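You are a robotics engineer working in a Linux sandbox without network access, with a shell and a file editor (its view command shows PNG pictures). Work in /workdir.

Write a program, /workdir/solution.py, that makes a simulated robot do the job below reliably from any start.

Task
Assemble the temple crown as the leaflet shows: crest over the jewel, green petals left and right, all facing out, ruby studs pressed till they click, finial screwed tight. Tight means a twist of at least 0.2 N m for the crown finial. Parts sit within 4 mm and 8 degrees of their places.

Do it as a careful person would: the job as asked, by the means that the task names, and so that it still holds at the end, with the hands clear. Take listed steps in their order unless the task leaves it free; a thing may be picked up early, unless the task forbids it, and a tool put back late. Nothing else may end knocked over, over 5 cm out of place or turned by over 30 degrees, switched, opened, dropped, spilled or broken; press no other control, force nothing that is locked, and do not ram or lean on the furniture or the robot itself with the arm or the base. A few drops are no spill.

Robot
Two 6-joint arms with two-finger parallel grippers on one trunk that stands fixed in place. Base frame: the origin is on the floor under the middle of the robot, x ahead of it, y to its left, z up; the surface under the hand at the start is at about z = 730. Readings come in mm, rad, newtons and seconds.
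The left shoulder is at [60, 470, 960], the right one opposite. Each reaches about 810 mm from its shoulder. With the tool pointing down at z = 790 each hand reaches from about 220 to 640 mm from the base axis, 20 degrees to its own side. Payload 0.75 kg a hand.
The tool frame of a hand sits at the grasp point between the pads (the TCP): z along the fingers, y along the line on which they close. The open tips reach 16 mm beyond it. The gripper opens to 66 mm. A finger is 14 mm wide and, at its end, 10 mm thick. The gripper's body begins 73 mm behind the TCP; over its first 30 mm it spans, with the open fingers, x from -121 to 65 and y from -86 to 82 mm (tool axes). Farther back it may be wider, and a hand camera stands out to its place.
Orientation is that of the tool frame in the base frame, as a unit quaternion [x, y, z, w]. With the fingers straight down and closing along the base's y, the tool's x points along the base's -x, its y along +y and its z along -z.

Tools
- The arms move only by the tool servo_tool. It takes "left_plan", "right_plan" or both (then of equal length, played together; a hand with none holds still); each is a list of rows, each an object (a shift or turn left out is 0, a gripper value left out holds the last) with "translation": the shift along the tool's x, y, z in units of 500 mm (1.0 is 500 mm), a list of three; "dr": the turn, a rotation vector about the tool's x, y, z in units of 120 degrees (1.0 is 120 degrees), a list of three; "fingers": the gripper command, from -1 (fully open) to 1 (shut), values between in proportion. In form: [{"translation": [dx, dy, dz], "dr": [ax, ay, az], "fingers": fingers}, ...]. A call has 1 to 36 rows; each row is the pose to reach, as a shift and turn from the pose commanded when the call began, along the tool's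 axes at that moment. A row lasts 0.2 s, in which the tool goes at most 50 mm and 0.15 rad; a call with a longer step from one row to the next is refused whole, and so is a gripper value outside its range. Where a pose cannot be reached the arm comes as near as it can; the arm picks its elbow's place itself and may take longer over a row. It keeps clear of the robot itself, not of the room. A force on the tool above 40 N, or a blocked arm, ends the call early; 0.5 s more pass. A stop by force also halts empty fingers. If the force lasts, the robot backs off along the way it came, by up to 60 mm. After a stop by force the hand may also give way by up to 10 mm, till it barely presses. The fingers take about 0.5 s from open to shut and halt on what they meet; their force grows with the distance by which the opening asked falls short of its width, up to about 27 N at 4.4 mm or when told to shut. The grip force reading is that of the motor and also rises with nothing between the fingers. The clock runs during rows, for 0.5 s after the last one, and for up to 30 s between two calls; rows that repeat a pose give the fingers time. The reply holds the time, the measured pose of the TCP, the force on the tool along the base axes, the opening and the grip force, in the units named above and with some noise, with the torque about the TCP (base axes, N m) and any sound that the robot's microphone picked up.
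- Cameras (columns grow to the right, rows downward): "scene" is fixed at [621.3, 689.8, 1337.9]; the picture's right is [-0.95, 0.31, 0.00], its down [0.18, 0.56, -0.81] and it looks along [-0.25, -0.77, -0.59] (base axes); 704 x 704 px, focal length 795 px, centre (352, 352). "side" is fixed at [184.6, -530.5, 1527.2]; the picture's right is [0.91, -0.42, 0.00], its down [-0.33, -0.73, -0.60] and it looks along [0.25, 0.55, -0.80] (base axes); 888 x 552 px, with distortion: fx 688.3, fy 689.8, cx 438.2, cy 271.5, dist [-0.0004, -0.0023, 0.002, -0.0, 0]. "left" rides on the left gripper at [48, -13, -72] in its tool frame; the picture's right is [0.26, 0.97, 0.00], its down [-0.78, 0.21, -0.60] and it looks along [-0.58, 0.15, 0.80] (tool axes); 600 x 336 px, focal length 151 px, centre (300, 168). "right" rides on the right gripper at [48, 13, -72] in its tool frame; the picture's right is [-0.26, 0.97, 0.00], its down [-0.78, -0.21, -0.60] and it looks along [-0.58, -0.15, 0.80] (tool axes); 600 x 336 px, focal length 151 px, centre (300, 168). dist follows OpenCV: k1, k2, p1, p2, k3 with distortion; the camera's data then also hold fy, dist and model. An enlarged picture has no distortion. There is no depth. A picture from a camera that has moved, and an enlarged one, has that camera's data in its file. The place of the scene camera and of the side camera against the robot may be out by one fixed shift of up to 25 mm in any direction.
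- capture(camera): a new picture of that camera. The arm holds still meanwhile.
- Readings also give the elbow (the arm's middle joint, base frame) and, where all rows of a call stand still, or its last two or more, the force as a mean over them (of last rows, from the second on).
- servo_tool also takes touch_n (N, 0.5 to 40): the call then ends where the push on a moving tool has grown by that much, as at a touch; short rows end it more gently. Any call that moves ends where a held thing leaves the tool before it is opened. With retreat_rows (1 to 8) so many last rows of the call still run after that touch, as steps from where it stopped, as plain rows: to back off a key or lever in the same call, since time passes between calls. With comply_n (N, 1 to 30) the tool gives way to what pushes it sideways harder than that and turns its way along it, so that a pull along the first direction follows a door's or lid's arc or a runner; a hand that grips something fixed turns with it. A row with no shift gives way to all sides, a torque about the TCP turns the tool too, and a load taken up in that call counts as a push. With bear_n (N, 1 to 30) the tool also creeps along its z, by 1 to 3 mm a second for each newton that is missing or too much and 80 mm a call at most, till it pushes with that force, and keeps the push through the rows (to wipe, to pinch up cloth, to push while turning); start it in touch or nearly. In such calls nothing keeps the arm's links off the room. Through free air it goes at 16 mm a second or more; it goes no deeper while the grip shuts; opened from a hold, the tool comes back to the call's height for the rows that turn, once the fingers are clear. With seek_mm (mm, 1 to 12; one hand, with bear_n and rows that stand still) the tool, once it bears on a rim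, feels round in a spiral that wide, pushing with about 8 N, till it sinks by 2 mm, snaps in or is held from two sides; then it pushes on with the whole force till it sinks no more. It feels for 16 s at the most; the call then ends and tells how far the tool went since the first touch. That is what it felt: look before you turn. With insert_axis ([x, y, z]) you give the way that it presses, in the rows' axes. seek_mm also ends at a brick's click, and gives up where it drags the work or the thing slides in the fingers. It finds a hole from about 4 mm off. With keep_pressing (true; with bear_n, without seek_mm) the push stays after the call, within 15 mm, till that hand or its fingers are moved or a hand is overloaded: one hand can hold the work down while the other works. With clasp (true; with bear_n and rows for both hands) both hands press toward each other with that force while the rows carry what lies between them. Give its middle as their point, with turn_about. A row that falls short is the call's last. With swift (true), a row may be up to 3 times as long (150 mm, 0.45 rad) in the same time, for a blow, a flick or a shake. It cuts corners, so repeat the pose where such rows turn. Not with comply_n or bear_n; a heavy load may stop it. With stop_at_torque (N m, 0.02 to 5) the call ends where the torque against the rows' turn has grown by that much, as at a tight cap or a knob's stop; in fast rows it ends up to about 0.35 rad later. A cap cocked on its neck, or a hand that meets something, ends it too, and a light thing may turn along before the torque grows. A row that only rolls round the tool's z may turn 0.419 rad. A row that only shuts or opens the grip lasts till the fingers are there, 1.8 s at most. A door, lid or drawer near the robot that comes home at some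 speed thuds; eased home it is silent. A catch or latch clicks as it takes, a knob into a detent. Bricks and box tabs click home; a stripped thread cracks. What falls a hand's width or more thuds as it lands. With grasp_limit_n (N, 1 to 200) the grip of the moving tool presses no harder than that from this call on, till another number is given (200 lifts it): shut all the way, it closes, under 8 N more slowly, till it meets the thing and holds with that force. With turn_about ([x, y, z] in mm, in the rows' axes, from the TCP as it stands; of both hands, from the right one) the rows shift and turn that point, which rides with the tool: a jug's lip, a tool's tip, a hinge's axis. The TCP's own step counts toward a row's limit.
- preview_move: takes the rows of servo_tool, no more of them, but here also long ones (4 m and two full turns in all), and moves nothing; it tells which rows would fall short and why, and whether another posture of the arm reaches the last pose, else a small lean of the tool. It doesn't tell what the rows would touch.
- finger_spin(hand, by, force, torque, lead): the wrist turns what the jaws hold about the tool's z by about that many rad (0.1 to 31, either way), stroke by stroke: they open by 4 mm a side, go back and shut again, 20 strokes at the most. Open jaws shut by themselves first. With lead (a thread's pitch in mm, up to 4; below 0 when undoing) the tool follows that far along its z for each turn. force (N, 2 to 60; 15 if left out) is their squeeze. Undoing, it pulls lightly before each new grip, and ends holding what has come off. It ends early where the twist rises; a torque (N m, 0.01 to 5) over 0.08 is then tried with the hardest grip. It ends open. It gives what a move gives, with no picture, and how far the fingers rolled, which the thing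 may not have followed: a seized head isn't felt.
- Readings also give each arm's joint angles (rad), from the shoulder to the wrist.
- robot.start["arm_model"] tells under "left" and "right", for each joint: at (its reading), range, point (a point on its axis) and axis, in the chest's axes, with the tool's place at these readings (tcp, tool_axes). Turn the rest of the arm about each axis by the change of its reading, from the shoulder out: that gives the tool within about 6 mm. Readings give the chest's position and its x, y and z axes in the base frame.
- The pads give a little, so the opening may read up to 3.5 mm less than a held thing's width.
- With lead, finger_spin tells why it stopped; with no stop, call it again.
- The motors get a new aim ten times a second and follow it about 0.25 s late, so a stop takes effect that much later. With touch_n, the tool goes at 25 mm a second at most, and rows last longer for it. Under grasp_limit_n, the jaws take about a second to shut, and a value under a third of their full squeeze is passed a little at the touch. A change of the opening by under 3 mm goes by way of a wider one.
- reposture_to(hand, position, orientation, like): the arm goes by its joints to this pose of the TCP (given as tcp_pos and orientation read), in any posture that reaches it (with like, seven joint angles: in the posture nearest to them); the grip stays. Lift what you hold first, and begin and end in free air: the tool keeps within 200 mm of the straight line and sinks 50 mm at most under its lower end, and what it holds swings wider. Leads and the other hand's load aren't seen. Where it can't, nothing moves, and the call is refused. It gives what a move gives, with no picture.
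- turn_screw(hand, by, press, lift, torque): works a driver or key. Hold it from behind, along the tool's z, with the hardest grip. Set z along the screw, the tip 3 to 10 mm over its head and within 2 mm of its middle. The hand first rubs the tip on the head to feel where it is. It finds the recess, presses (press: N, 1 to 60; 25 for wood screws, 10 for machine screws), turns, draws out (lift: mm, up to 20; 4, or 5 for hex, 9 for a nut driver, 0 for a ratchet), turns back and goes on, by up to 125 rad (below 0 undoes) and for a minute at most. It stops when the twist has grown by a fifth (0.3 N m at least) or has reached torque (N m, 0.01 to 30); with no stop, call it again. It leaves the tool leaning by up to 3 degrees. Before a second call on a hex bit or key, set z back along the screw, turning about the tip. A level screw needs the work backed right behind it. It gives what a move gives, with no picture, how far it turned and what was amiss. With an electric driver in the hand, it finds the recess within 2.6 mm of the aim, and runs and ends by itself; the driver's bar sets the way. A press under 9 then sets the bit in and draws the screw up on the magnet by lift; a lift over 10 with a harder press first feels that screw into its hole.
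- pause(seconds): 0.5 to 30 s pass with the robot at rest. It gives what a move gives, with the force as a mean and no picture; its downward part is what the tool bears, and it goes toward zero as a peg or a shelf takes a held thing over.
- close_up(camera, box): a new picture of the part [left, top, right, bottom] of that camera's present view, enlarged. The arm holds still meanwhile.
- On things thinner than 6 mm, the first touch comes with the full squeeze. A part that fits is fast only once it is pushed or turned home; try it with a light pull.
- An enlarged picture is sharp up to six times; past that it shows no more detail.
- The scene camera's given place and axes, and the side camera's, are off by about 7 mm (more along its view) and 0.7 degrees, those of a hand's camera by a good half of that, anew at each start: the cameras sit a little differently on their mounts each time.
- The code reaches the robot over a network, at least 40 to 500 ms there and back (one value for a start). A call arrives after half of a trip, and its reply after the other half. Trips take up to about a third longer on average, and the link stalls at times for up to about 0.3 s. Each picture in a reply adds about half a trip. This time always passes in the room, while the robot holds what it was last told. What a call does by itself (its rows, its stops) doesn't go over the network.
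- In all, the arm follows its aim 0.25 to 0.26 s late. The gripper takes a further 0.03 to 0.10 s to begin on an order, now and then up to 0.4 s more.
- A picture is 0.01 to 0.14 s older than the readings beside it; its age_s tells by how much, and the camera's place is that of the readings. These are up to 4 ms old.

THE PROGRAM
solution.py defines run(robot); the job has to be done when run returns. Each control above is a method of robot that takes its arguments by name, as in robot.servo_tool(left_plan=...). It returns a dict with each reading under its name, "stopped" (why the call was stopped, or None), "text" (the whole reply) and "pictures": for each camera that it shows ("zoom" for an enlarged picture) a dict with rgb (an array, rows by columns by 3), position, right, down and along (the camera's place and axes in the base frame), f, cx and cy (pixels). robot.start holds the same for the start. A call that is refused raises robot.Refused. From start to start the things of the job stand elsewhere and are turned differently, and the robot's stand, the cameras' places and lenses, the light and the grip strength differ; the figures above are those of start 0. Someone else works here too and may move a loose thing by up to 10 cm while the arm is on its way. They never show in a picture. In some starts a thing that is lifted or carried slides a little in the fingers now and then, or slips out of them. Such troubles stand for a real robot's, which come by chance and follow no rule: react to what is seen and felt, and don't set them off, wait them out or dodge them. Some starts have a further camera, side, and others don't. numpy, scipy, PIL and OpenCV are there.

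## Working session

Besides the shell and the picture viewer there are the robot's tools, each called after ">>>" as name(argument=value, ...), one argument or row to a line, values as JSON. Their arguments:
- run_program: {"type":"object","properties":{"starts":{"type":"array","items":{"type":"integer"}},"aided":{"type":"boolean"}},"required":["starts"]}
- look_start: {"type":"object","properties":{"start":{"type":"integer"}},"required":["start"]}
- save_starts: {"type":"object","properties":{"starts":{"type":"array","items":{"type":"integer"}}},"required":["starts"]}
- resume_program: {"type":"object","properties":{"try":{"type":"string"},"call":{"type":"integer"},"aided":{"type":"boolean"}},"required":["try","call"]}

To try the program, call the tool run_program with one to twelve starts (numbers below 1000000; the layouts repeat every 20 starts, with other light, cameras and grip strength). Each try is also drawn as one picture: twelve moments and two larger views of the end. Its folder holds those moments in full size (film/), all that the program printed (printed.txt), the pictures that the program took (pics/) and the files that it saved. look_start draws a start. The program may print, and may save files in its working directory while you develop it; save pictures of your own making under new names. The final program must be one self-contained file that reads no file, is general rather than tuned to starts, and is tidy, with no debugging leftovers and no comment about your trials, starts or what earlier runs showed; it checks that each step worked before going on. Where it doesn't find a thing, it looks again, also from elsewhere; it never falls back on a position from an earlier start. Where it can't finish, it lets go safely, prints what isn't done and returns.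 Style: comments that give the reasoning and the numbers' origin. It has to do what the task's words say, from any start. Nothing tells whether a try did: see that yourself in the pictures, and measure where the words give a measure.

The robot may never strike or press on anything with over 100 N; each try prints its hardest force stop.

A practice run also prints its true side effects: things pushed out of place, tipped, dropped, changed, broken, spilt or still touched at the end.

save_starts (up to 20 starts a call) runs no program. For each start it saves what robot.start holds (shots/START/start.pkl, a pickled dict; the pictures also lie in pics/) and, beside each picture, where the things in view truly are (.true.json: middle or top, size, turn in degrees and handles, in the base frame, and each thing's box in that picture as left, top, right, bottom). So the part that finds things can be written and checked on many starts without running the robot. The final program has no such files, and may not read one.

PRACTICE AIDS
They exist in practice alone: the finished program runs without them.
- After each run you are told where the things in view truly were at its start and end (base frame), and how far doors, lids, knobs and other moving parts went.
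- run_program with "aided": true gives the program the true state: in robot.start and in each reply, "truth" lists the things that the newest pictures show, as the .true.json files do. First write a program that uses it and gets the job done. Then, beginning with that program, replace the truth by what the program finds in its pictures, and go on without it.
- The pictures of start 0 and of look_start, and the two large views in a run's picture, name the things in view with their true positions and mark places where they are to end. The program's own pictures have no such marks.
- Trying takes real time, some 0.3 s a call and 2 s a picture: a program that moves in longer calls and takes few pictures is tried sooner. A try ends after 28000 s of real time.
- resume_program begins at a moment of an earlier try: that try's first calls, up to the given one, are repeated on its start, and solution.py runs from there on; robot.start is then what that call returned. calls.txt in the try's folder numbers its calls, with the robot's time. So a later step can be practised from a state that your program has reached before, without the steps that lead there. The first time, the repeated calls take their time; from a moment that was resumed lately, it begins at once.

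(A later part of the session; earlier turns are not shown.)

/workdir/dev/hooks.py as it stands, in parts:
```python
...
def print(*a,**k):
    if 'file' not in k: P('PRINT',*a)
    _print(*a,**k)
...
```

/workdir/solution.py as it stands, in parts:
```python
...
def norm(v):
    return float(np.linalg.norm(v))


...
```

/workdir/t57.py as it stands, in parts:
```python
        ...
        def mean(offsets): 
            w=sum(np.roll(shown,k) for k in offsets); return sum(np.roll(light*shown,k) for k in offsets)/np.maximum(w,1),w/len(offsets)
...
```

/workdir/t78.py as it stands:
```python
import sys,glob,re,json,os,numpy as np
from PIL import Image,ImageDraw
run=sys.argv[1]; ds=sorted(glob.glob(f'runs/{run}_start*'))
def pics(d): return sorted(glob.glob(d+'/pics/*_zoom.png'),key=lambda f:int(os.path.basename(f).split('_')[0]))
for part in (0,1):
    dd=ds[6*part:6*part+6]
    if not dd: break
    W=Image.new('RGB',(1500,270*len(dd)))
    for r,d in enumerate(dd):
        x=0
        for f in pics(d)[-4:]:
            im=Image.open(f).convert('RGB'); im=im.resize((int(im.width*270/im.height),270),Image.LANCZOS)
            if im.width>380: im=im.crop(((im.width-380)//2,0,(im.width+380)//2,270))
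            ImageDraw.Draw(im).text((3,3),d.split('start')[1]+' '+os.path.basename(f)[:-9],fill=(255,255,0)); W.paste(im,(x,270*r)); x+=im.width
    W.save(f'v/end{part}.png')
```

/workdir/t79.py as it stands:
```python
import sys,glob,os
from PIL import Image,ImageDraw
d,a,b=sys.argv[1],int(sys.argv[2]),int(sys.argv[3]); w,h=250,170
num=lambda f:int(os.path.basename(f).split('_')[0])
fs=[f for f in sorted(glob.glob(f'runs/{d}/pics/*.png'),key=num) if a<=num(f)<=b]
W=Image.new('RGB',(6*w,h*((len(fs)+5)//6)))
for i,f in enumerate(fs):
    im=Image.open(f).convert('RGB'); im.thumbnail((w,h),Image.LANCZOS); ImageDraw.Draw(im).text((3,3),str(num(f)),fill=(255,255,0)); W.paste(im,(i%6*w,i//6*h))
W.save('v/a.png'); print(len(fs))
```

>>> run_program(
  starts=[155,160,174,166,159,167,169,170,171,173,176,178],
  aided=false,
)

```text
start 155: the program ran to its end; ended at 2149 s after 1292 calls; force stops 0; side effects: none; picture: runs/031_start155/film.png
truly, at the start (base frame, mm): red petal middle [342.0, -176.0, 780.0], turned -90.0 degrees; green petal middle [342.0, -246.0, 780.0], turned -90.0 degrees; red petal middle [342.0, -316.0, 780.0], turned -90.0 degrees; red petal middle [412.0, -176.0, 780.0], turned -90.0 degrees; red petal middle [412.0, -246.0, 780.0], turned -90.0 degrees; green petal middle [412.0, -316.0, 780.0], turned -90.0 degrees; gold crest middle [492.0, -186.0, 791.0], turned -90.0 degrees; halo middle [567.0, -301.0, 828.0], turned -90.0 degrees; wide tier middle [474.0, 209.0, 773.0], turned -14.0 degrees; round tier middle [311.0, 325.0, 761.0], turned 69.0 degrees; beaded ring middle [581.0, 157.0, 751.0], turned 27.0 degrees; small tier middle [548.0, 316.0, 758.0], turned -144.0 degrees; ruby stud middle [522.0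, 24.0, 760.0], turned -90.0 degrees; ruby stud middle [522.0, -26.0, 760.0], turned -90.0 degrees; ruby stud middle [522.0, -76.0, 760.0], turned -90.0 degrees; ruby stud middle [572.0, 24.0, 760.0], turned -90.0 degrees
truly, at the end (base frame, mm): red petal middle [349.0, -68.0, 796.0], turned -49.0 degrees; green petal middle [384.0, -86.0, 796.0], turned -5.0 degrees; red petal middle [422.0, -74.0, 796.0], turned 40.0 degrees; red petal middle [355.0, 5.0, 796.0], turned -140.0 degrees; red petal middle [428.0, -1.0, 796.0], turned 130.0 degrees; green petal middle [392.0, 17.0, 796.0], turned 175.0 degrees; gold crest middle [336.0, -31.0, 807.0], turned -95.0 degrees; halo middle [440.0, -38.0, 844.0], turned 86.0 degrees; wide tier middle [388.0, -34.0, 809.0], turned -91.0 degrees; round tier middle [388.0, -34.0, 853.0], turned -157.0 degrees; beaded ring middle [389.0, -34.0, 875.0], turned 5.0 degrees; small tier middle [389.0, -35.0, 895.0], turned -130.0 degrees; ruby stud middle [417.0, -19.0, 822.0], turned -148.0 degrees; ruby stud middle [359.0, -50.0, 822.0], turned -90.0 degrees; ruby stud middle [360.0, -17.0, 822.0], turned 166.0 degrees; ruby stud middle [389.0, -1.0, 822.0], turned -140.0 degrees
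The crown is assembled: its studs have clicked, and its finial has borne 0.27 N m.

start 160: the program ran to its end; ended at 1893 s after 1224 calls; force stops 0; side effects: none; picture: runs/031_start160/film.png
truly, at the start (base frame, mm): red petal middle [342.0, -176.0, 780.0], turned -90.0 degrees; green petal middle [342.0, -246.0, 780.0], turned -90.0 degrees; red petal middle [342.0, -316.0, 780.0], turned -90.0 degrees; red petal middle [412.0, -176.0, 780.0], turned -90.0 degrees; red petal middle [412.0, -246.0, 780.0], turned -90.0 degrees; green petal middle [412.0, -316.0, 780.0], turned -90.0 degrees; gold crest middle [492.0, -186.0, 791.0], turned -90.0 degrees; halo middle [567.0, -301.0, 828.0], turned -90.0 degrees; wide tier middle [447.0, 105.0, 773.0], turned -7.0 degrees; round tier middle [314.0, 336.0, 761.0], turned 153.0 degrees; beaded ring middle [535.0, 222.0, 751.0], turned 102.0 degrees; small tier middle [493.0, 327.0, 758.0], turned 6.0 degrees; ruby stud middle [522.0, 24.0, 760.0], turned -90.0 degrees; ruby stud middle [522.0, -26.0, 760.0], turned -90.0 degrees; ruby stud middle [522.0, -76.0, 760.0], turned -90.0 degrees; ruby stud middle [572.0, 24.0, 760.0], turned -90.0 degrees
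truly, at the end (base frame, mm): red petal middle [430.0, -67.0, 796.0], turned 46.0 degrees; green petal middle [394.0, -83.0, 796.0], turned 0.0 degrees; red petal middle [429.0, 6.0, 796.0], turned 136.0 degrees; red petal middle [357.0, -68.0, 796.0], turned -44.0 degrees; red petal middle [355.0, 5.0, 796.0], turned -134.0 degrees; green petal middle [392.0, 21.0, 796.0], turned -179.0 degrees; gold crest middle [341.0, -32.0, 807.0], turned -89.0 degrees; halo middle [445.0, -30.0, 844.0], turned 91.0 degrees; wide tier middle [392.0, -31.0, 809.0], turned 92.0 degrees; round tier middle [393.0, -31.0, 853.0], turned -16.0 degrees; beaded ring middle [393.0, -31.0, 875.0], turned 35.0 degrees; small tier middle [393.0, -31.0, 895.0], turned -113.0 degrees; ruby stud middle [363.0, -16.0, 822.0], turned -107.0 degrees; ruby stud middle [421.0, -47.0, 822.0], turned 3.0 degrees; ruby stud middle [364.0, -49.0, 822.0], turned -70.0 degrees; ruby stud middle [420.0, -14.0, 822.0], turned 159.0 degrees
The crown is assembled: its studs have clicked, and its finial has borne 0.26 N m.

start 174: the program ran to its end; ended at 1888 s after 1241 calls; force stops 0; side effects: none; picture: runs/031_start174/film.png
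truly, at the start (base frame, mm): red petal middle [342.0, -126.0, 780.0], turned -90.0 degrees; green petal middle [342.0, -196.0, 780.0], turned -90.0 degrees; red petal middle [342.0, -266.0, 780.0], turned -90.0 degrees; red petal middle [412.0, -126.0, 780.0], turned -90.0 degrees; red petal middle [412.0, -196.0, 780.0], turned -90.0 degrees; green petal middle [412.0, -266.0, 780.0], turned -90.0 degrees; gold crest middle [492.0, -136.0, 791.0], turned -90.0 degrees; halo middle [567.0, -251.0, 828.0], turned -90.0 degrees; wide tier middle [381.0, 284.0, 773.0], turned -105.0 degrees; round tier middle [423.0, 476.0, 746.0], turned -153.0 degrees; beaded ring middle [583.0, 235.0, 751.0], turned 116.0 degrees; small tier middle [299.0, 380.0, 758.0], turned -93.0 degrees; ruby stud middle [522.0, 74.0, 760.0], turned -90.0 degrees; ruby stud middle [522.0, 24.0, 760.0], turned -90.0 degrees; ruby stud middle [522.0, -26.0, 760.0], turned -90.0 degrees; ruby stud middle [572.0, 74.0, 760.0], turned -90.0 degrees
truly, at the end (base frame, mm): red petal middle [427.0, 64.0, 796.0], turned 134.0 degrees; green petal middle [390.0, -24.0, 796.0], turned -1.0 degrees; red petal middle [353.0, -8.0, 796.0], turned -45.0 degrees; red petal middle [354.0, 65.0, 796.0], turned -135.0 degrees; red petal middle [426.0, -9.0, 796.0], turned 44.0 degrees; green petal middle [391.0, 80.0, 796.0], turned 179.0 degrees; gold crest middle [339.0, 28.0, 807.0], turned -91.0 degrees; halo middle [442.0, 27.0, 844.0], turned 89.0 degrees; wide tier middle [391.0, 27.0, 809.0], turned -88.0 degrees; round tier middle [391.0, 27.0, 853.0], turned -141.0 degrees; beaded ring middle [391.0, 27.0, 875.0], turned 89.0 degrees; small tier middle [390.0, 28.0, 895.0], turned 14.0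 degrees; ruby stud middle [389.0, 60.0, 822.0], turned -97.0 degrees; ruby stud middle [361.0, 42.0, 822.0], turned -99.0 degrees; ruby stud middle [363.0, 10.0, 822.0], turned -68.0 degrees; ruby stud middle [418.0, 45.0, 822.0], turned 172.0 degrees
The crown is assembled: its studs have clicked, and its finial has borne 0.27 N m.

start 166: the program ran to its end; ended at 2256 s after 1299 calls; force stops 0; side effects: none; picture: runs/031_start166/film.png
truly, at the start (base frame, mm): red petal middle [342.0, -126.0, 780.0], turned -90.0 degrees; green petal middle [342.0, -196.0, 780.0], turned -90.0 degrees; red petal middle [342.0, -266.0, 780.0], turned -90.0 degrees; red petal middle [412.0, -126.0, 780.0], turned -90.0 degrees; red petal middle [412.0, -196.0, 780.0], turned -90.0 degrees; green petal middle [412.0, -266.0, 780.0], turned -90.0 degrees; gold crest middle [492.0, -136.0, 791.0], turned -90.0 degrees; halo middle [567.0, -251.0, 828.0], turned -90.0 degrees; wide tier middle [366.0, 161.0, 773.0], turned 75.0 degrees; round tier middle [315.0, 299.0, 761.0], turned 91.0 degrees; beaded ring middle [388.0, 331.0, 751.0], turned 160.0 degrees; small tier middle [547.0, -69.0, 758.0], turned -91.0 degrees; ruby stud middle [522.0, 74.0, 760.0], turned -90.0 degrees; ruby stud middle [522.0, 24.0, 760.0], turned -90.0 degrees; ruby stud middle [522.0, -26.0, 760.0], turned -90.0 degrees; ruby stud middle [572.0, 74.0, 760.0], turned -90.0 degrees
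truly, at the end (base frame, mm): red petal middle [426.0, 64.0, 796.0], turned 136.0 degrees; green petal middle [392.0, -25.0, 796.0], turned 1.0 degrees; red petal middle [355.0, -11.0, 796.0], turned -44.0 degrees; red petal middle [354.0, 62.0, 796.0], turned -134.0 degrees; red petal middle [428.0, -10.0, 796.0], turned 46.0 degrees; green petal middle [390.0, 78.0, 796.0], turned -179.0 degrees; gold crest middle [339.0, 25.0, 807.0], turned -89.0 degrees; halo middle [440.0, 27.0, 844.0], turned 91.0 degrees; wide tier middle [391.0, 26.0, 809.0], turned 88.0 degrees; round tier middle [391.0, 26.0, 853.0], turned 169.0 degrees; beaded ring middle [391.0, 26.0, 875.0], turned -88.0 degrees; small tier middle [391.0, 27.0, 895.0], turned -147.0 degrees; ruby stud middle [392.0, 59.0, 822.0], turned -141.0 degrees; ruby stud middle [363.0, 43.0, 822.0], turned -104.0 degrees; ruby stud middle [362.0, 10.0, 822.0], turned -72.0 degrees; ruby stud middle [420.0, 42.0, 822.0], turned 163.0 degrees
Trouble with the wide tier: the wide tier doesn't go down to its seat.
Trouble with the round tier: the round tier isn't where it should be.
The crown is assembled: its studs have clicked, and its finial has borne 0.25 N m.

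start 159: the program ran to its end; ended at 2034 s after 1325 calls; force stops 0; side effects: none; picture: runs/031_start159/film.png
truly, at the start (base frame, mm): red petal middle [342.0, -176.0, 780.0], turned -90.0 degrees; green petal middle [342.0, -246.0, 780.0], turned -90.0 degrees; red petal middle [342.0, -316.0, 780.0], turned -90.0 degrees; red petal middle [412.0, -176.0, 780.0], turned -90.0 degrees; red petal middle [412.0, -246.0, 780.0], turned -90.0 degrees; green petal middle [412.0, -316.0, 780.0], turned -90.0 degrees; gold crest middle [492.0, -186.0, 791.0], turned -90.0 degrees; halo middle [567.0, -301.0, 828.0], turned -90.0 degrees; wide tier middle [344.0, 129.0, 773.0], turned 10.0 degrees; round tier middle [326.0, 244.0, 761.0], turned -88.0 degrees; beaded ring middle [447.0, 161.0, 751.0], turned 43.0 degrees; small tier middle [531.0, 160.0, 758.0], turned -16.0 degrees; ruby stud middle [522.0, 24.0, 760.0], turned -90.0 degrees; ruby stud middle [522.0, -26.0, 760.0], turned -90.0 degrees; ruby stud middle [522.0, -76.0, 760.0], turned -90.0 degrees; ruby stud middle [572.0, 24.0, 760.0], turned -90.0 degrees
truly, at the end (base frame, mm): red petal middle [351.0, -65.0, 796.0], turned -48.0 degrees; green petal middle [387.0, -82.0, 796.0], turned -3.0 degrees; red petal middle [428.0, 5.0, 796.0], turned 132.0 degrees; red petal middle [425.0, -69.0, 796.0], turned 43.0 degrees; red petal middle [355.0, 8.0, 796.0], turned -138.0 degrees; green petal middle [392.0, 22.0, 796.0], turned 177.0 degrees; gold crest middle [338.0, -28.0, 807.0], turned -92.0 degrees; halo middle [441.0, -33.0, 844.0], turned 87.0 degrees; wide tier middle [389.0, -30.0, 809.0], turned -32.0 degrees; round tier middle [389.0, -30.0,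 853.0], turned 5.0 degrees; beaded ring middle [389.0, -31.0, 875.0], turned 76.0 degrees; small tier middle [389.0, -30.0, 895.0], turned -69.0 degrees; ruby stud middle [418.0, -14.0, 822.0], turned -150.0 degrees; ruby stud middle [360.0, -46.0, 822.0], turned -81.0 degrees; ruby stud middle [361.0, -13.0, 822.0], turned 166.0 degrees; ruby stud middle [390.0, 3.0, 822.0], turned -135.0 degrees
Trouble with the small tier: the left arm was stopped on its way.
Trouble with the small tier: the small tier has slipped out of the fingers.
Trouble with the finial: the finial has slipped out of the fingers.
Trouble with the finial: the right arm was stopped on its way.
Trouble with the finial: the right arm was stopped on its way.
Trouble with the finial: the finial has slipped out of the fingers.
The crown is assembled: its studs have clicked, and its finial has borne 0.26 N m.

start 167: the program ran to its end; ended at 1951 s after 1134 calls; force stops 0; side effects: none; picture: runs/031_start167/film.png
truly, at the start (base frame, mm): red petal middle [292.0, -126.0, 780.0], turned -90.0 degrees; green petal middle [292.0, -196.0, 780.0], turned -90.0 degrees; red petal middle [292.0, -266.0, 780.0], turned -90.0 degrees; red petal middle [362.0, -126.0, 780.0], turned -90.0 degrees; red petal middle [362.0, -196.0, 780.0], turned -90.0 degrees; green petal middle [362.0, -266.0, 780.0], turned -90.0 degrees; gold crest middle [442.0, -136.0, 791.0], turned -90.0 degrees; halo middle [517.0, -251.0, 828.0], turned -90.0 degrees; wide tier middle [319.0, 177.0, 773.0], turned 14.0 degrees; round tier middle [492.0, 354.0, 761.0], turned 136.0 degrees; beaded ring middle [373.0, 417.0, 737.0], turned 100.0 degrees; small tier middle [429.0, 238.0, 758.0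], turned -143.0 degrees; ruby stud middle [472.0, 74.0, 760.0], turned -90.0 degrees; ruby stud middle [472.0, 24.0, 760.0], turned -90.0 degrees; ruby stud middle [472.0, -26.0, 760.0], turned -90.0 degrees; ruby stud middle [522.0, 74.0, 760.0], turned -90.0 degrees
truly, at the end (base frame, mm): red petal middle [381.0, 59.0, 796.0], turned 134.0 degrees; green petal middle [343.0, -29.0, 796.0], turned 0.0 degrees; red petal middle [307.0, -13.0, 796.0], turned -46.0 degrees; red petal middle [308.0, 60.0, 796.0], turned -136.0 degrees; red petal middle [380.0, -14.0, 796.0], turned 44.0 degrees; green petal middle [345.0, 75.0, 796.0], turned 179.0 degrees; gold crest middle [292.0, 23.0, 807.0], turned -90.0 degrees; halo middle [396.0, 22.0, 844.0], turned 89.0 degrees; wide tier middle [343.0, 23.0, 809.0], turned 153.0 degrees; round tier middle [344.0, 23.0, 853.0], turned 88.0 degrees; beaded ring middle [344.0, 23.0, 875.0], turned -62.0 degrees; small tier middle [344.0, 24.0, 895.0], turned -72.0 degrees; ruby stud middle [316.0, 5.0, 822.0], turned 14.0 degrees; ruby stud middle [371.0, 41.0, 822.0], turned 169.0 degrees; ruby stud middle [345.0, -10.0, 822.0], turned -46.0 degrees; ruby stud middle [342.0, 56.0, 822.0], turned -146.0 degrees
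The crown is assembled: its studs have clicked, and its finial has borne 0.26 N m.

start 169: the program ran to its end; ended at 1745 s after 1131 calls; force stops 0; side effects: none; picture: runs/031_start169/film.png
truly, at the start (base frame, mm): red petal middle [292.0, -126.0, 780.0], turned -90.0 degrees; green petal middle [292.0, -196.0, 780.0], turned -90.0 degrees; red petal middle [292.0, -266.0, 780.0], turned -90.0 degrees; red petal middle [362.0, -126.0, 780.0], turned -90.0 degrees; red petal middle [362.0, -196.0, 780.0], turned -90.0 degrees; green petal middle [362.0, -266.0, 780.0], turned -90.0 degrees; gold crest middle [442.0, -136.0, 791.0], turned -90.0 degrees; halo middle [517.0, -251.0, 828.0], turned -90.0 degrees; wide tier middle [362.0, 217.0, 773.0], turned -7.0 degrees; round tier middle [309.0, 346.0, 761.0], turned 47.0 degrees; beaded ring middle [451.0, 376.0, 751.0], turned -147.0 degrees; small tier middle [535.0, 298.0, 758.0], turned 90.0 degrees; ruby stud middle [472.0, 74.0, 760.0], turned -90.0 degrees; ruby stud middle [472.0, 24.0, 760.0], turned -90.0 degrees; ruby stud middle [472.0, -26.0, 760.0], turned -90.0 degrees; ruby stud middle [522.0, 74.0, 760.0], turned -90.0 degrees
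truly, at the end (base frame, mm): red petal middle [377.0, 62.0, 796.0], turned 134.0 degrees; green petal middle [339.0, -26.0, 796.0], turned -1.0 degrees; red petal middle [303.0, -10.0, 796.0], turned -46.0 degrees; red petal middle [304.0, 63.0, 796.0], turned -136.0 degrees; red petal middle [376.0, -11.0, 796.0], turned 44.0 degrees; green petal middle [341.0, 78.0, 796.0], turned 179.0 degrees; gold crest middle [288.0, 27.0, 807.0], turned -91.0 degrees; halo middle [392.0, 25.0, 844.0], turned 89.0 degrees; wide tier middle [340.0, 26.0, 809.0], turned 87.0 degrees; round tier middle [340.0, 26.0, 853.0], turned 155.0 degrees; beaded ring middle [340.0, 26.0, 875.0], turned -56.0 degrees; small tier middle [340.0, 26.0, 895.0], turned 70.0 degrees; ruby stud middle [312.0, 44.0, 822.0], turned -101.0 degrees; ruby stud middle [338.0, -7.0, 822.0], turned 48.0 degrees; ruby stud middle [310.0, 11.0, 822.0], turned -82.0 degrees; ruby stud middle [369.0, 41.0, 822.0], turned 178.0 degrees
The crown is assembled: its studs have clicked, and its finial has borne 0.26 N m.

start 170: the program ran to its end; ended at 1842 s after 1116 calls; force stops 0; side effects: none; picture: runs/031_start170/film.png
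truly, at the start (base frame, mm): red petal middle [292.0, -226.0, 780.0], turned -90.0 degrees; green petal middle [292.0, -296.0, 780.0], turned -90.0 degrees; red petal middle [292.0, -366.0, 780.0], turned -90.0 degrees; red petal middle [362.0, -226.0, 780.0], turned -90.0 degrees; red petal middle [362.0, -296.0, 780.0], turned -90.0 degrees; green petal middle [362.0, -366.0, 780.0], turned -90.0 degrees; gold crest middle [442.0, -236.0, 791.0], turned -90.0 degrees; halo middle [517.0, -351.0, 828.0], turned -90.0 degrees; wide tier middle [377.0, 314.0, 769.0], turned -92.0 degrees; round tier middle [280.0, 207.0, 761.0], turned -174.0 degrees; beaded ring middle [552.0, 167.0, 751.0], turned 94.0 degrees; small tier middle [418.0, 160.0, 758.0], turned 71.0 degrees; ruby stud middle [472.0, -26.0, 760.0], turned -90.0 degrees; ruby stud middle [472.0, -76.0, 760.0], turned -90.0 degrees; ruby stud middle [472.0, -126.0, 760.0], turned -90.0 degrees; ruby stud middle [522.0, -26.0, 760.0], turned -90.0 degrees
truly, at the end (base frame, mm): red petal middle [306.0, -111.0, 796.0], turned -46.0 degrees; green petal middle [342.0, -127.0, 796.0], turned -1.0 degrees; red petal middle [307.0, -38.0, 796.0], turned -136.0 degrees; red petal middle [379.0, -113.0, 796.0], turned 44.0 degrees; red petal middle [380.0, -40.0, 796.0], turned 134.0 degrees; green petal middle [345.0, -24.0, 796.0], turned 179.0 degrees; gold crest middle [291.0, -75.0, 807.0], turned -91.0 degrees; halo middle [395.0, -77.0, 844.0], turned 89.0 degrees; wide tier middle [343.0, -76.0, 809.0], turned 89.0 degrees; round tier middle [343.0, -76.0, 853.0], turned -75.0 degrees; beaded ring middle [343.0, -76.0, 875.0], turned 37.0 degrees; small tier middle [343.0, -76.0, 895.0],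 turned -17.0 degrees; ruby stud middle [343.0, -109.0, 822.0], turned -51.0 degrees; ruby stud middle [315.0, -59.0, 822.0], turned 179.0 degrees; ruby stud middle [344.0, -43.0, 822.0], turned 138.0 degrees; ruby stud middle [372.0, -60.0, 822.0], turned 79.0 degrees
The crown is assembled: its studs have clicked, and its finial has borne 0.28 N m.

start 171: the program ran to its end; ended at 1940 s after 1185 calls; force stops 0; side effects: none; picture: runs/031_start171/film.png
truly, at the start (base frame, mm): red petal middle [292.0, -126.0, 780.0], turned -90.0 degrees; green petal middle [292.0, -196.0, 780.0], turned -90.0 degrees; red petal middle [292.0, -266.0, 780.0], turned -90.0 degrees; red petal middle [362.0, -126.0, 780.0], turned -90.0 degrees; red petal middle [362.0, -196.0, 780.0], turned -90.0 degrees; green petal middle [362.0, -266.0, 780.0], turned -90.0 degrees; gold crest middle [442.0, -136.0, 791.0], turned -90.0 degrees; halo middle [517.0, -251.0, 828.0], turned -90.0 degrees; wide tier middle [305.0, 174.0, 773.0], turned -4.0 degrees; round tier middle [347.0, 345.0, 761.0], turned -9.0 degrees; beaded ring middle [424.0, 389.0, 751.0], turned -78.0 degrees; small tier middle [474.0, 122.0, 758.0], turned 152.0 degrees; ruby stud middle [472.0, 74.0, 760.0], turned -90.0 degrees; ruby stud middle [472.0, 24.0, 760.0], turned -90.0 degrees; ruby stud middle [472.0, -26.0, 760.0], turned -90.0 degrees; ruby stud middle [522.0, 74.0, 760.0], turned -90.0 degrees
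truly, at the end (base frame, mm): red petal middle [376.0, 61.0, 796.0], turned 134.0 degrees; green petal middle [338.0, -27.0, 796.0], turned -1.0 degrees; red petal middle [375.0, -13.0, 796.0], turned 44.0 degrees; red petal middle [303.0, 63.0, 796.0], turned -136.0 degrees; red petal middle [301.0, -11.0, 796.0], turned -46.0 degrees; green petal middle [340.0, 77.0, 796.0], turned 179.0 degrees; gold crest middle [287.0, 26.0, 807.0], turned -91.0 degrees; halo middle [391.0, 25.0, 844.0], turned 89.0 degrees; wide tier middle [339.0, 25.0, 809.0], turned 27.0 degrees; round tier middle [339.0, 26.0, 853.0], turned 98.0 degrees; beaded ring middle [339.0, 25.0, 875.0], turned 1.0 degrees; small tier middle [339.0, 25.0, 895.0], turned 145.0 degrees; ruby stud middle [340.0, 58.0, 822.0], turned -123.0 degrees; ruby stud middle [311.0, 43.0, 822.0], turned -105.0 degrees; ruby stud middle [309.0, 10.0, 822.0], turned -82.0 degrees; ruby stud middle [368.0, 40.0, 822.0], turned 179.0 degrees
Trouble with the finial: the finial sits badly in the fingers.
The crown is assembled: its studs have clicked, and its finial has borne 0.28 N m.

start 173: the program ran to its end; ended at 2209 s after 1137 calls; force stops 0; side effects: none; picture: runs/031_start173/film.png
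truly, at the start (base frame, mm): red petal middle [292.0, -126.0, 780.0], turned -90.0 degrees; green petal middle [292.0, -196.0, 780.0], turned -90.0 degrees; red petal middle [292.0, -266.0, 780.0], turned -90.0 degrees; red petal middle [362.0, -126.0, 780.0], turned -90.0 degrees; red petal middle [362.0, -196.0, 780.0], turned -90.0 degrees; green petal middle [362.0, -266.0, 780.0], turned -90.0 degrees; gold crest middle [442.0, -136.0, 791.0], turned -90.0 degrees; halo middle [517.0, -251.0, 828.0], turned -90.0 degrees; wide tier middle [319.0, 153.0, 773.0], turned 97.0 degrees; round tier middle [344.0, 357.0, 761.0], turned 152.0 degrees; beaded ring middle [451.0, 349.0, 751.0], turned -56.0 degrees; small tier middle [410.0, 137.0, 758.0], turned 0.0 degrees; ruby stud middle [472.0, 74.0, 760.0], turned -90.0 degrees; ruby stud middle [472.0, 24.0, 760.0], turned -90.0 degrees; ruby stud middle [472.0, -26.0, 760.0], turned -90.0 degrees; ruby stud middle [522.0, 74.0, 760.0], turned -90.0 degrees
truly, at the end (base frame, mm): red petal middle [378.0, 61.0, 796.0], turned 134.0 degrees; green petal middle [339.0, -27.0, 796.0], turned -1.0 degrees; red petal middle [376.0, -13.0, 796.0], turned 44.0 degrees; red petal middle [305.0, 62.0, 796.0], turned -136.0 degrees; red petal middle [303.0, -11.0, 796.0], turned -47.0 degrees; green petal middle [342.0, 76.0, 796.0], turned 179.0 degrees; gold crest middle [289.0, 26.0, 807.0], turned -91.0 degrees; halo middle [392.0, 23.0, 844.0], turned 88.0 degrees; wide tier middle [340.0, 25.0, 809.0], turned 150.0 degrees; round tier middle [341.0, 25.0, 853.0], turned -109.0 degrees; beaded ring middle [340.0, 25.0, 875.0], turned 84.0 degrees; small tier middle [340.0, 25.0, 895.0], turned 23.0 degrees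; ruby stud middle [340.0, 58.0, 822.0], turned -139.0 degrees; ruby stud middle [312.0, 41.0, 822.0], turned -102.0 degrees; ruby stud middle [340.0, -8.0, 822.0], turned -46.0 degrees; ruby stud middle [312.0, 8.0, 822.0], turned 0.0 degrees
The crown is assembled: its studs have clicked, and its finial has borne 0.27 N m.

start 176: the program ran to its end; ended at 1944 s after 1136 calls; force stops 0; side effects: none; picture: runs/031_start176/film.png
truly, at the start (base frame, mm): red petal middle [292.0, -126.0, 780.0], turned -90.0 degrees; green petal middle [292.0, -196.0, 780.0], turned -90.0 degrees; red petal middle [292.0, -266.0, 780.0], turned -90.0 degrees; red petal middle [362.0, -126.0, 780.0], turned -90.0 degrees; red petal middle [362.0, -196.0, 780.0], turned -90.0 degrees; green petal middle [362.0, -266.0, 780.0], turned -90.0 degrees; gold crest middle [442.0, -136.0, 791.0], turned -90.0 degrees; halo middle [517.0, -251.0, 828.0], turned -90.0 degrees; wide tier middle [533.0, 232.0, 773.0], turned 152.0 degrees; round tier middle [301.0, 150.0, 761.0], turned -97.0 degrees; beaded ring middle [400.0, 307.0, 751.0], turned -112.0 degrees; small tier middle [391.0, 465.0, 743.0], turned -155.0 degrees; ruby stud middle [472.0, 74.0, 760.0], turned -90.0 degrees; ruby stud middle [472.0, 24.0, 760.0], turned -90.0 degrees; ruby stud middle [472.0, -26.0, 760.0], turned -90.0 degrees; ruby stud middle [522.0, 74.0, 760.0], turned -90.0 degrees
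truly, at the end (base frame, mm): red petal middle [380.0, 62.0, 796.0], turned 133.0 degrees; green petal middle [340.0, -25.0, 796.0], turned -3.0 degrees; red petal middle [304.0, -9.0, 796.0], turned -47.0 degrees; red petal middle [307.0, 64.0, 796.0], turned -137.0 degrees; red petal middle [377.0, -12.0, 796.0], turned 42.0 degrees; green petal middle [344.0, 78.0, 796.0], turned 178.0 degrees; gold crest middle [290.0, 29.0, 807.0], turned -92.0 degrees; halo middle [392.0, 25.0, 844.0], turned 87.0 degrees; wide tier middle [341.0, 27.0, 809.0], turned 147.0 degrees; round tier middle [342.0, 26.0, 853.0], turned -7.0 degrees; beaded ring middle [342.0, 27.0, 875.0], turned 85.0 degrees; small tier middle [342.0, 26.0, 895.0], turned 40.0 degrees; ruby stud middle [343.0, 60.0, 822.0], turned -132.0 degrees; ruby stud middle [314.0, 45.0, 822.0], turned -105.0 degrees; ruby stud middle [312.0, 12.0, 822.0], turned -81.0 degrees; ruby stud middle [369.0, 9.0, 822.0], turned 107.0 degrees
The crown is assembled: its studs have clicked, and its finial has borne 0.26 N m.

start 178: the program ran to its end; ended at 1974 s after 1208 calls; force stops 0; side effects: none; picture: runs/031_start178/film.png
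truly, at the start (base frame, mm): red petal middle [292.0, -226.0, 780.0], turned -90.0 degrees; green petal middle [292.0, -296.0, 780.0], turned -90.0 degrees; red petal middle [292.0, -366.0, 780.0], turned -90.0 degrees; red petal middle [362.0, -226.0, 780.0], turned -90.0 degrees; red petal middle [362.0, -296.0, 780.0], turned -90.0 degrees; green petal middle [362.0, -366.0, 780.0], turned -90.0 degrees; gold crest middle [442.0, -236.0, 791.0], turned -90.0 degrees; halo middle [517.0, -351.0, 828.0], turned -90.0 degrees; wide tier middle [301.0, 48.0, 773.0], turned 90.0 degrees; round tier middle [285.0, 274.0, 761.0], turned 0.0 degrees; beaded ring middle [566.0, -48.0, 751.0], turned -14.0 degrees; small tier middle [497.0, 28.0, 758.0], turned 98.0 degrees; ruby stud middle [472.0, -26.0, 760.0], turned -90.0 degrees; ruby stud middle [472.0, -76.0, 760.0], turned -90.0 degrees; ruby stud middle [472.0, -126.0, 760.0], turned -90.0 degrees; ruby stud middle [522.0, -26.0, 760.0], turned -90.0 degrees
truly, at the end (base frame, mm): red petal middle [304.0, -113.0, 796.0], turned -48.0 degrees; green petal middle [340.0, -130.0, 796.0], turned -4.0 degrees; red petal middle [308.0, -40.0, 796.0], turned -139.0 degrees; red petal middle [377.0, -117.0, 796.0], turned 41.0 degrees; red petal middle [382.0, -45.0, 796.0], turned 131.0 degrees; green petal middle [346.0, -27.0, 796.0], turned 176.0 degrees; gold crest middle [291.0, -76.0, 807.0], turned -94.0 degrees; halo middle [395.0, -82.0, 844.0], turned 86.0 degrees; wide tier middle [343.0, -79.0, 809.0], turned 149.0 degrees; round tier middle [343.0, -79.0, 853.0], turned 149.0 degrees; beaded ring middle [343.0, -79.0, 875.0], turned 81.0 degrees; small tier middle [343.0, -79.0, 895.0], turned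 83.0 degrees; ruby stud middle [343.0, -112.0, 822.0], turned -60.0 degrees; ruby stud middle [315.0, -62.0, 822.0], turned 161.0 degrees; ruby stud middle [344.0, -46.0, 822.0], turned 137.0 degrees; ruby stud middle [372.0, -63.0, 822.0], turned 79.0 degrees
The crown is assembled: its studs have clicked, and its finial has borne 0.27 N m.
```

```bash
cd /workdir && cmp solution.py clean_v3.py && cmp solution.py runs/031_start178/solution.py && echo same && cat > t81.py <<'EOF'
import numpy as np
# end truth: petals (x,y,yaw) x6, crest, halo, wide, round, ring, small, studs (x,y)
D={155:"349 -68 -49;384 -86 -5;422 -74 40;355 5 -140;428 -1 130;392 17 175;336 -31 -95;440 -38 86;388 -34 -91;388 -34;389 -34;389 -35;417 -19;359 -50;360 -17;389 -1",
160:"430 -67 46;394 -83 0;429 6 136;357 -68 -44;355 5 -134;392 21 -179;341 -32 -89;445 -30 91;392 -31 92;393 -31;393 -31;393 -31;363 -16;421 -47;364 -49;420 -14",
174:"427 64 134;390 -24 -1;353 -8 -45;354 65 -135;426 -9 44;391 80 179;339 28 -91;442 27 89;391 27 -88;391 27;391 27;390 28;389 60;361 42;363 10;418 45",
166:"426 64 136;392 -25 1;355 -11 -44;354 62 -134;428 -10 46;390 78 -179;339 25 -89;440 27 91;391 26 88;391 26;391 26;391 27;392 59;363 43;362 10;420 42",
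159:"351 -65 -48;387 -82 -3;428 5 132;425 -69 43;355 8 -138;392 22 177;338 -28 -92;441 -33 87;389 -30 -32;389 -30;389 -31;389 -30;418 -14;360 -46;361 -13;390 3",
167:"381 59 134;343 -29 0;307 -13 -46;308 60 -136;380 -14 44;345 75 179;292 23 -90;396 22 89;343 23 153;344 23;344 23;344 24;316 5;371 41;345 -10;342 56",
169:"377 62 134;339 -26 -1;303 -10 -46;304 63 -136;376 -11 44;341 78 179;288 27 -91;392 25 89;340 26 87;340 26;340 26;340 26;312 44;338 -7;310 11;369 41",
170:"306 -111 -46;342 -127 -1;307 -38 -136;379 -113 44;380 -40 134;345 -24 179;291 -75 -91;395 -77 89;343 -76 89;343 -76;343 -76;343 -76;343 -109;315 -59;344 -43;372 -60",
171:"376 61 134;338 -27 -1;375 -13 44;303 63 -136;301 -11 -46;340 77 179;287 26 -91;391 25 89;339 25 27;339 26;339 25;339 25;340 58;311 43;309 10;368 40",
173:"378 61 134;339 -27 -1;376 -13 44;305 62 -136;303 -11 -47;342 76 179;289 26 -91;392 23 88;340 25 150;341 25;340 25;340 25;340 58;312 41;340 -8;312 8",
176:"380 62 133;340 -25 -3;304 -9 -47;307 64 -137;377 -12 42;344 78 178;290 29 -92;392 25 87;341 27 147;342 26;342 27;342 26;343 60;314 45;312 12;369 9",
178:"304 -113 -48;340 -130 -4;308 -40 -139;377 -117 41;382 -45 131;346 -27 176;291 -76 -94;395 -82 86;343 -79 149;343 -79;343 -79;343 -79;343 -112;315 -62;344 -46;372 -63"}
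wrap=lambda a,m=360:(a+m/2)%m-m/2
for s,t in D.items():
    P=[np.array(x.split(),float) for x in t.split(';')]; c=np.mean([p[:2] for p in P[:6]],0)
    yaw=np.mean([wrap(p[2],45) for p in P[:6]]); mm=[];dg=[];slots=[]
    for p in P[:8]:
        a=np.round((np.degrees(np.arctan2(*(p[:2]-c)[::-1]))-yaw)/45)*45; slots.append(int(a%360)); r=np.radians(a+yaw)
        mm.append(np.linalg.norm(p[:2]-c-52*np.array([np.cos(r),np.sin(r)]))); dg.append(abs(wrap(p[2]-(a+yaw+90))))
    dg.append(abs(wrap(P[8][2]-(yaw+90),60))); mm+=[np.linalg.norm(p[:2]-c) for p in P[8:12]]
    for p in P[12:]:
        a=np.round((np.degrees(np.arctan2(*(p[:2]-c)[::-1]))-yaw-30)/60)*60+30; r=np.radians(a+yaw); mm.append(np.linalg.norm(p[:2]-c-33*np.array([np.cos(r),np.sin(r)])))
    print(s,'worst mm %.1f deg %.1f'%(max(mm),max(dg)),'green',slots[1],slots[5],'crest',slots[6],'halo',slots[7],len(set(slots)))
EOF
python t81.py; python t78.py 031
```

```text
same
155 worst mm 2.2 deg 3.8 green 270 90 crest 180 halo 0 8
160 worst mm 1.5 deg 1.2 green 270 90 crest 180 halo 0 8
174 worst mm 2.9 deg 2.7 green 270 90 crest 180 halo 0 8
166 worst mm 2.8 deg 3.0 green 270 90 crest 180 halo 0 8
159 worst mm 1.5 deg 0.8 green 270 90 crest 180 halo 0 8
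167 worst mm 2.6 deg 3.8 green 270 90 crest 180 halo 0 8
169 worst mm 1.5 deg 2.0 green 270 90 crest 180 halo 0 8
170 worst mm 1.0 deg 0.0 green 270 90 crest 180 halo 0 8
171 worst mm 1.4 deg 2.0 green 270 90 crest 180 halo 0 8
173 worst mm 1.2 deg 1.2 green 270 90 crest 180 halo 0 8
176 worst mm 2.1 deg 0.7 green 270 90 crest 180 halo 0 8
178 worst mm 2.4 deg 2.8 green 270 90 crest 180 halo 0 8
```

View /workdir/v/end0.png

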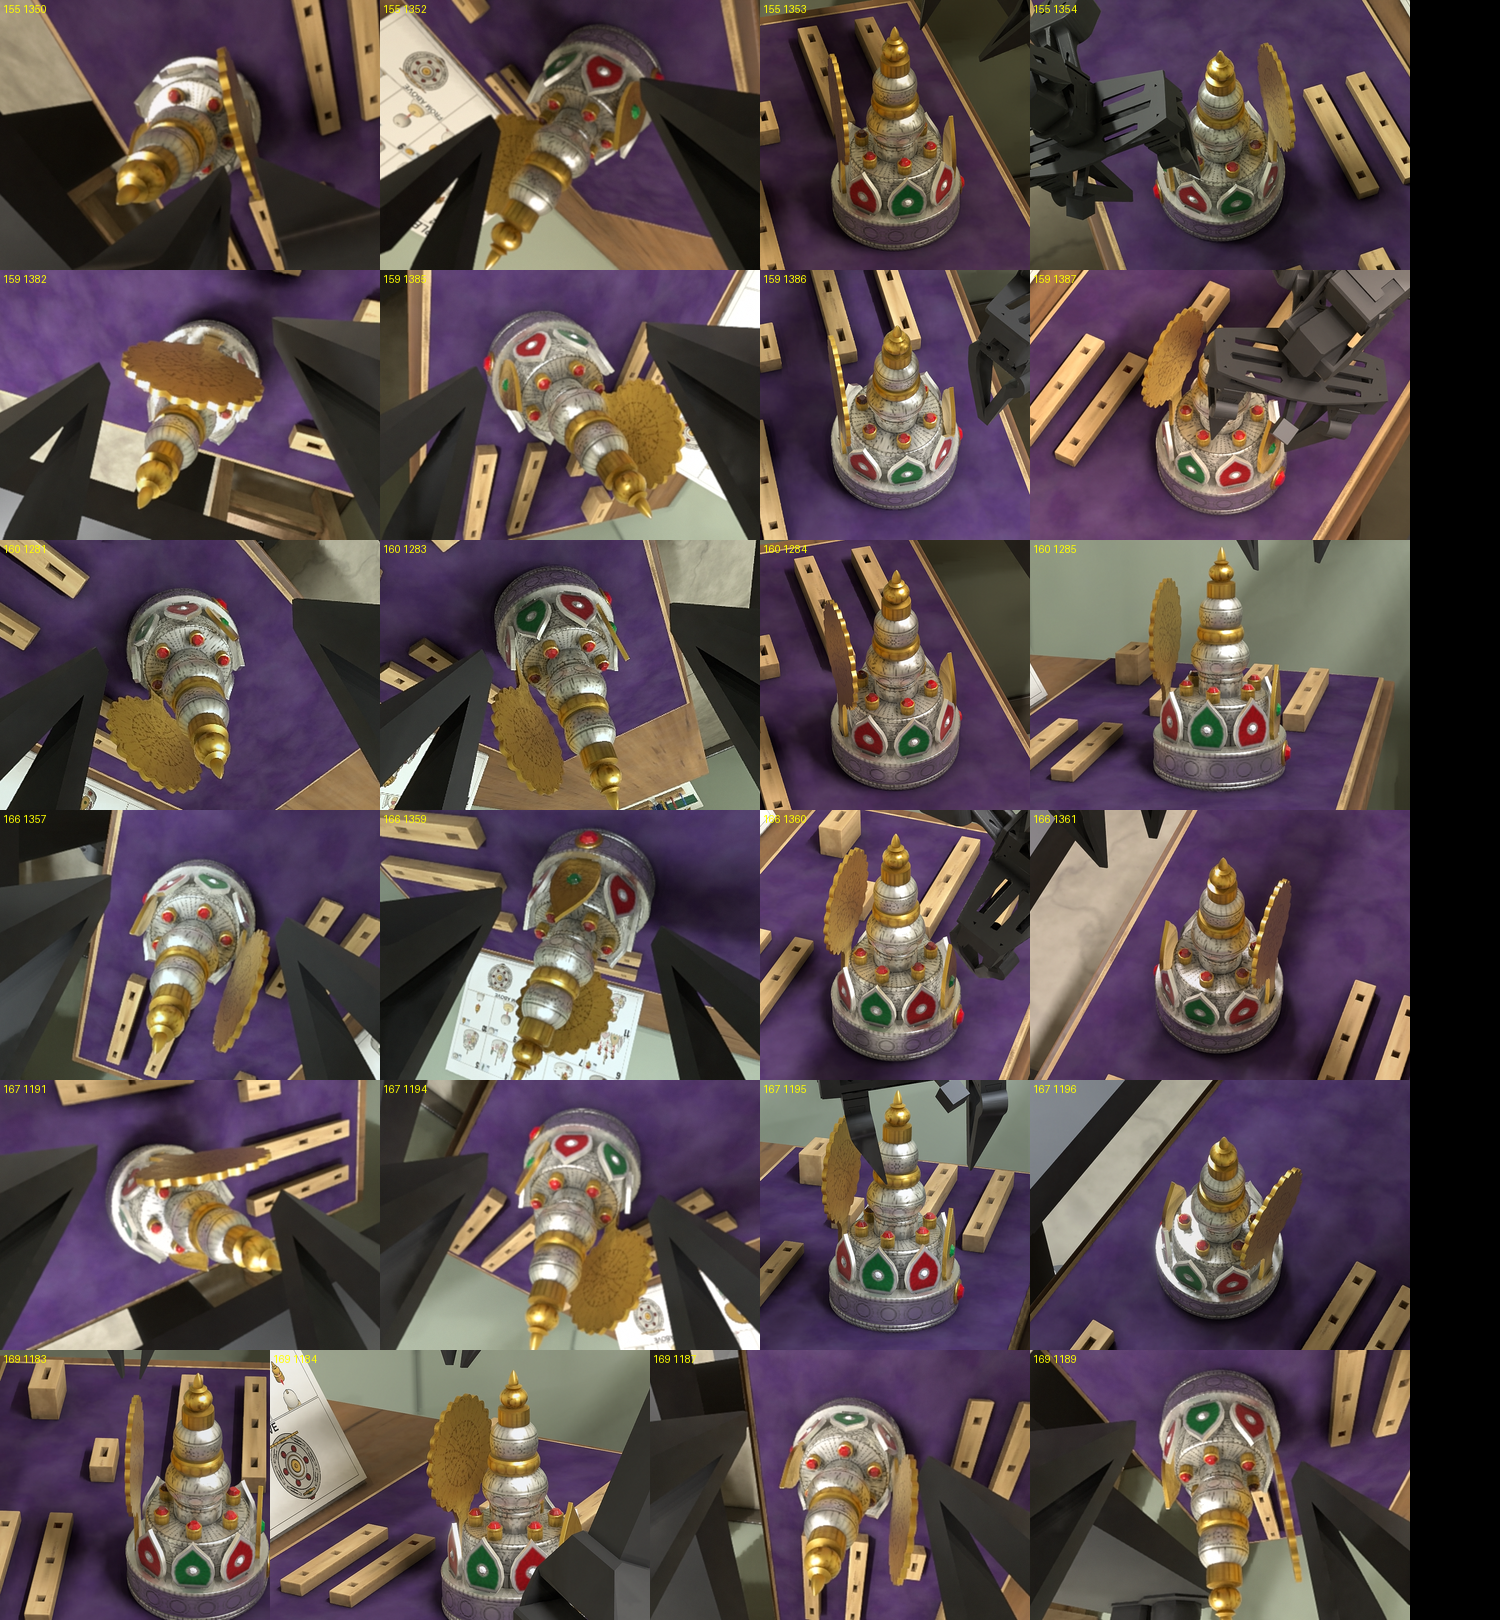

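View /workdir/v/end1.png

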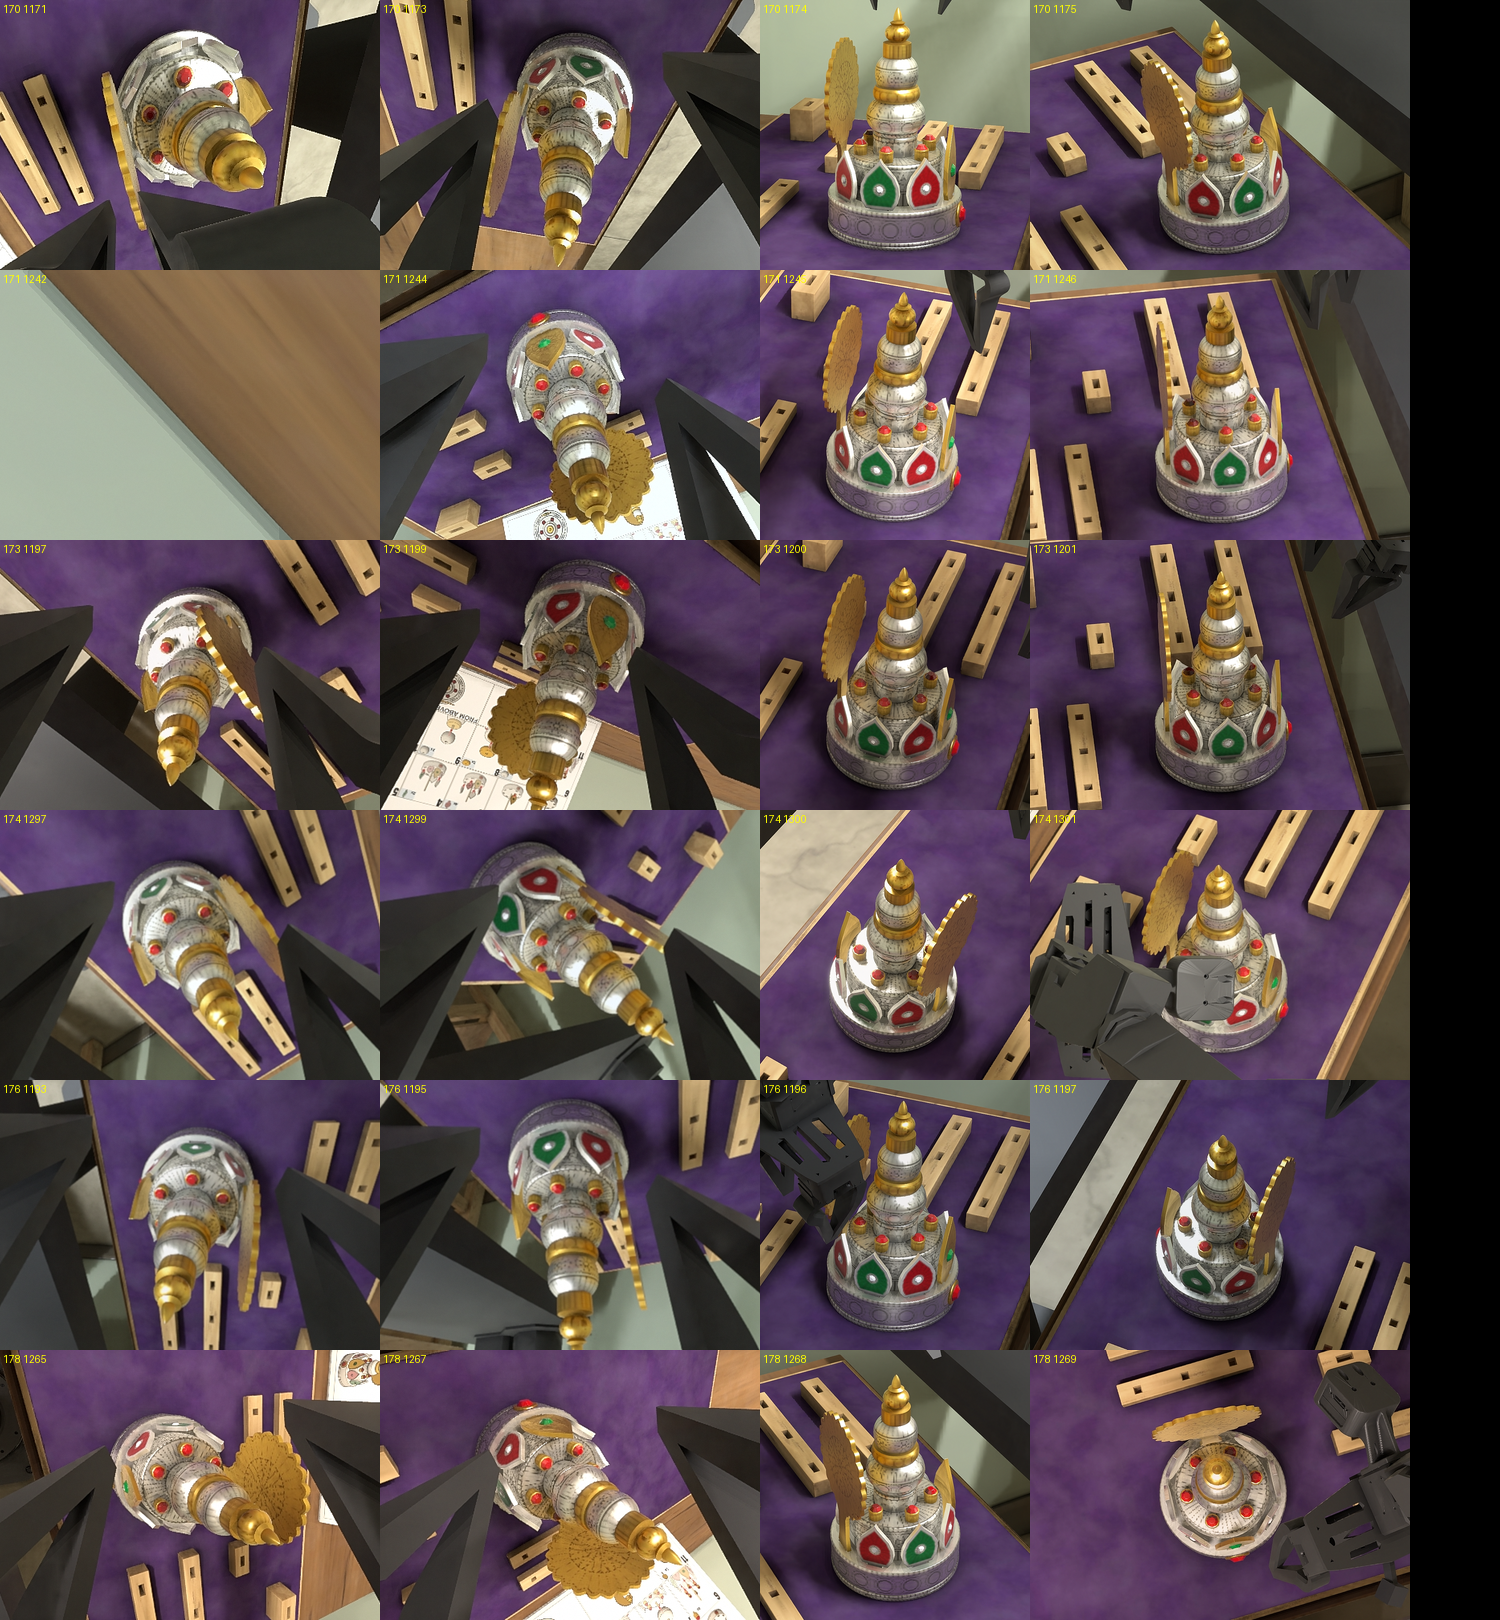

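```bash
cd /workdir && grep -v -E "servo_tool$|close_up$" runs/031_start159/calls.txt; python t79.py 031_start159 845 1130; cp v/a.png v/b.png; python t79.py 031_start166 465 600
```

```text
1 0.1 s capture
815 1099.3 s reposture_to
945 1312.0 s reposture_to
979 1378.7 s reposture_to
78
25
```

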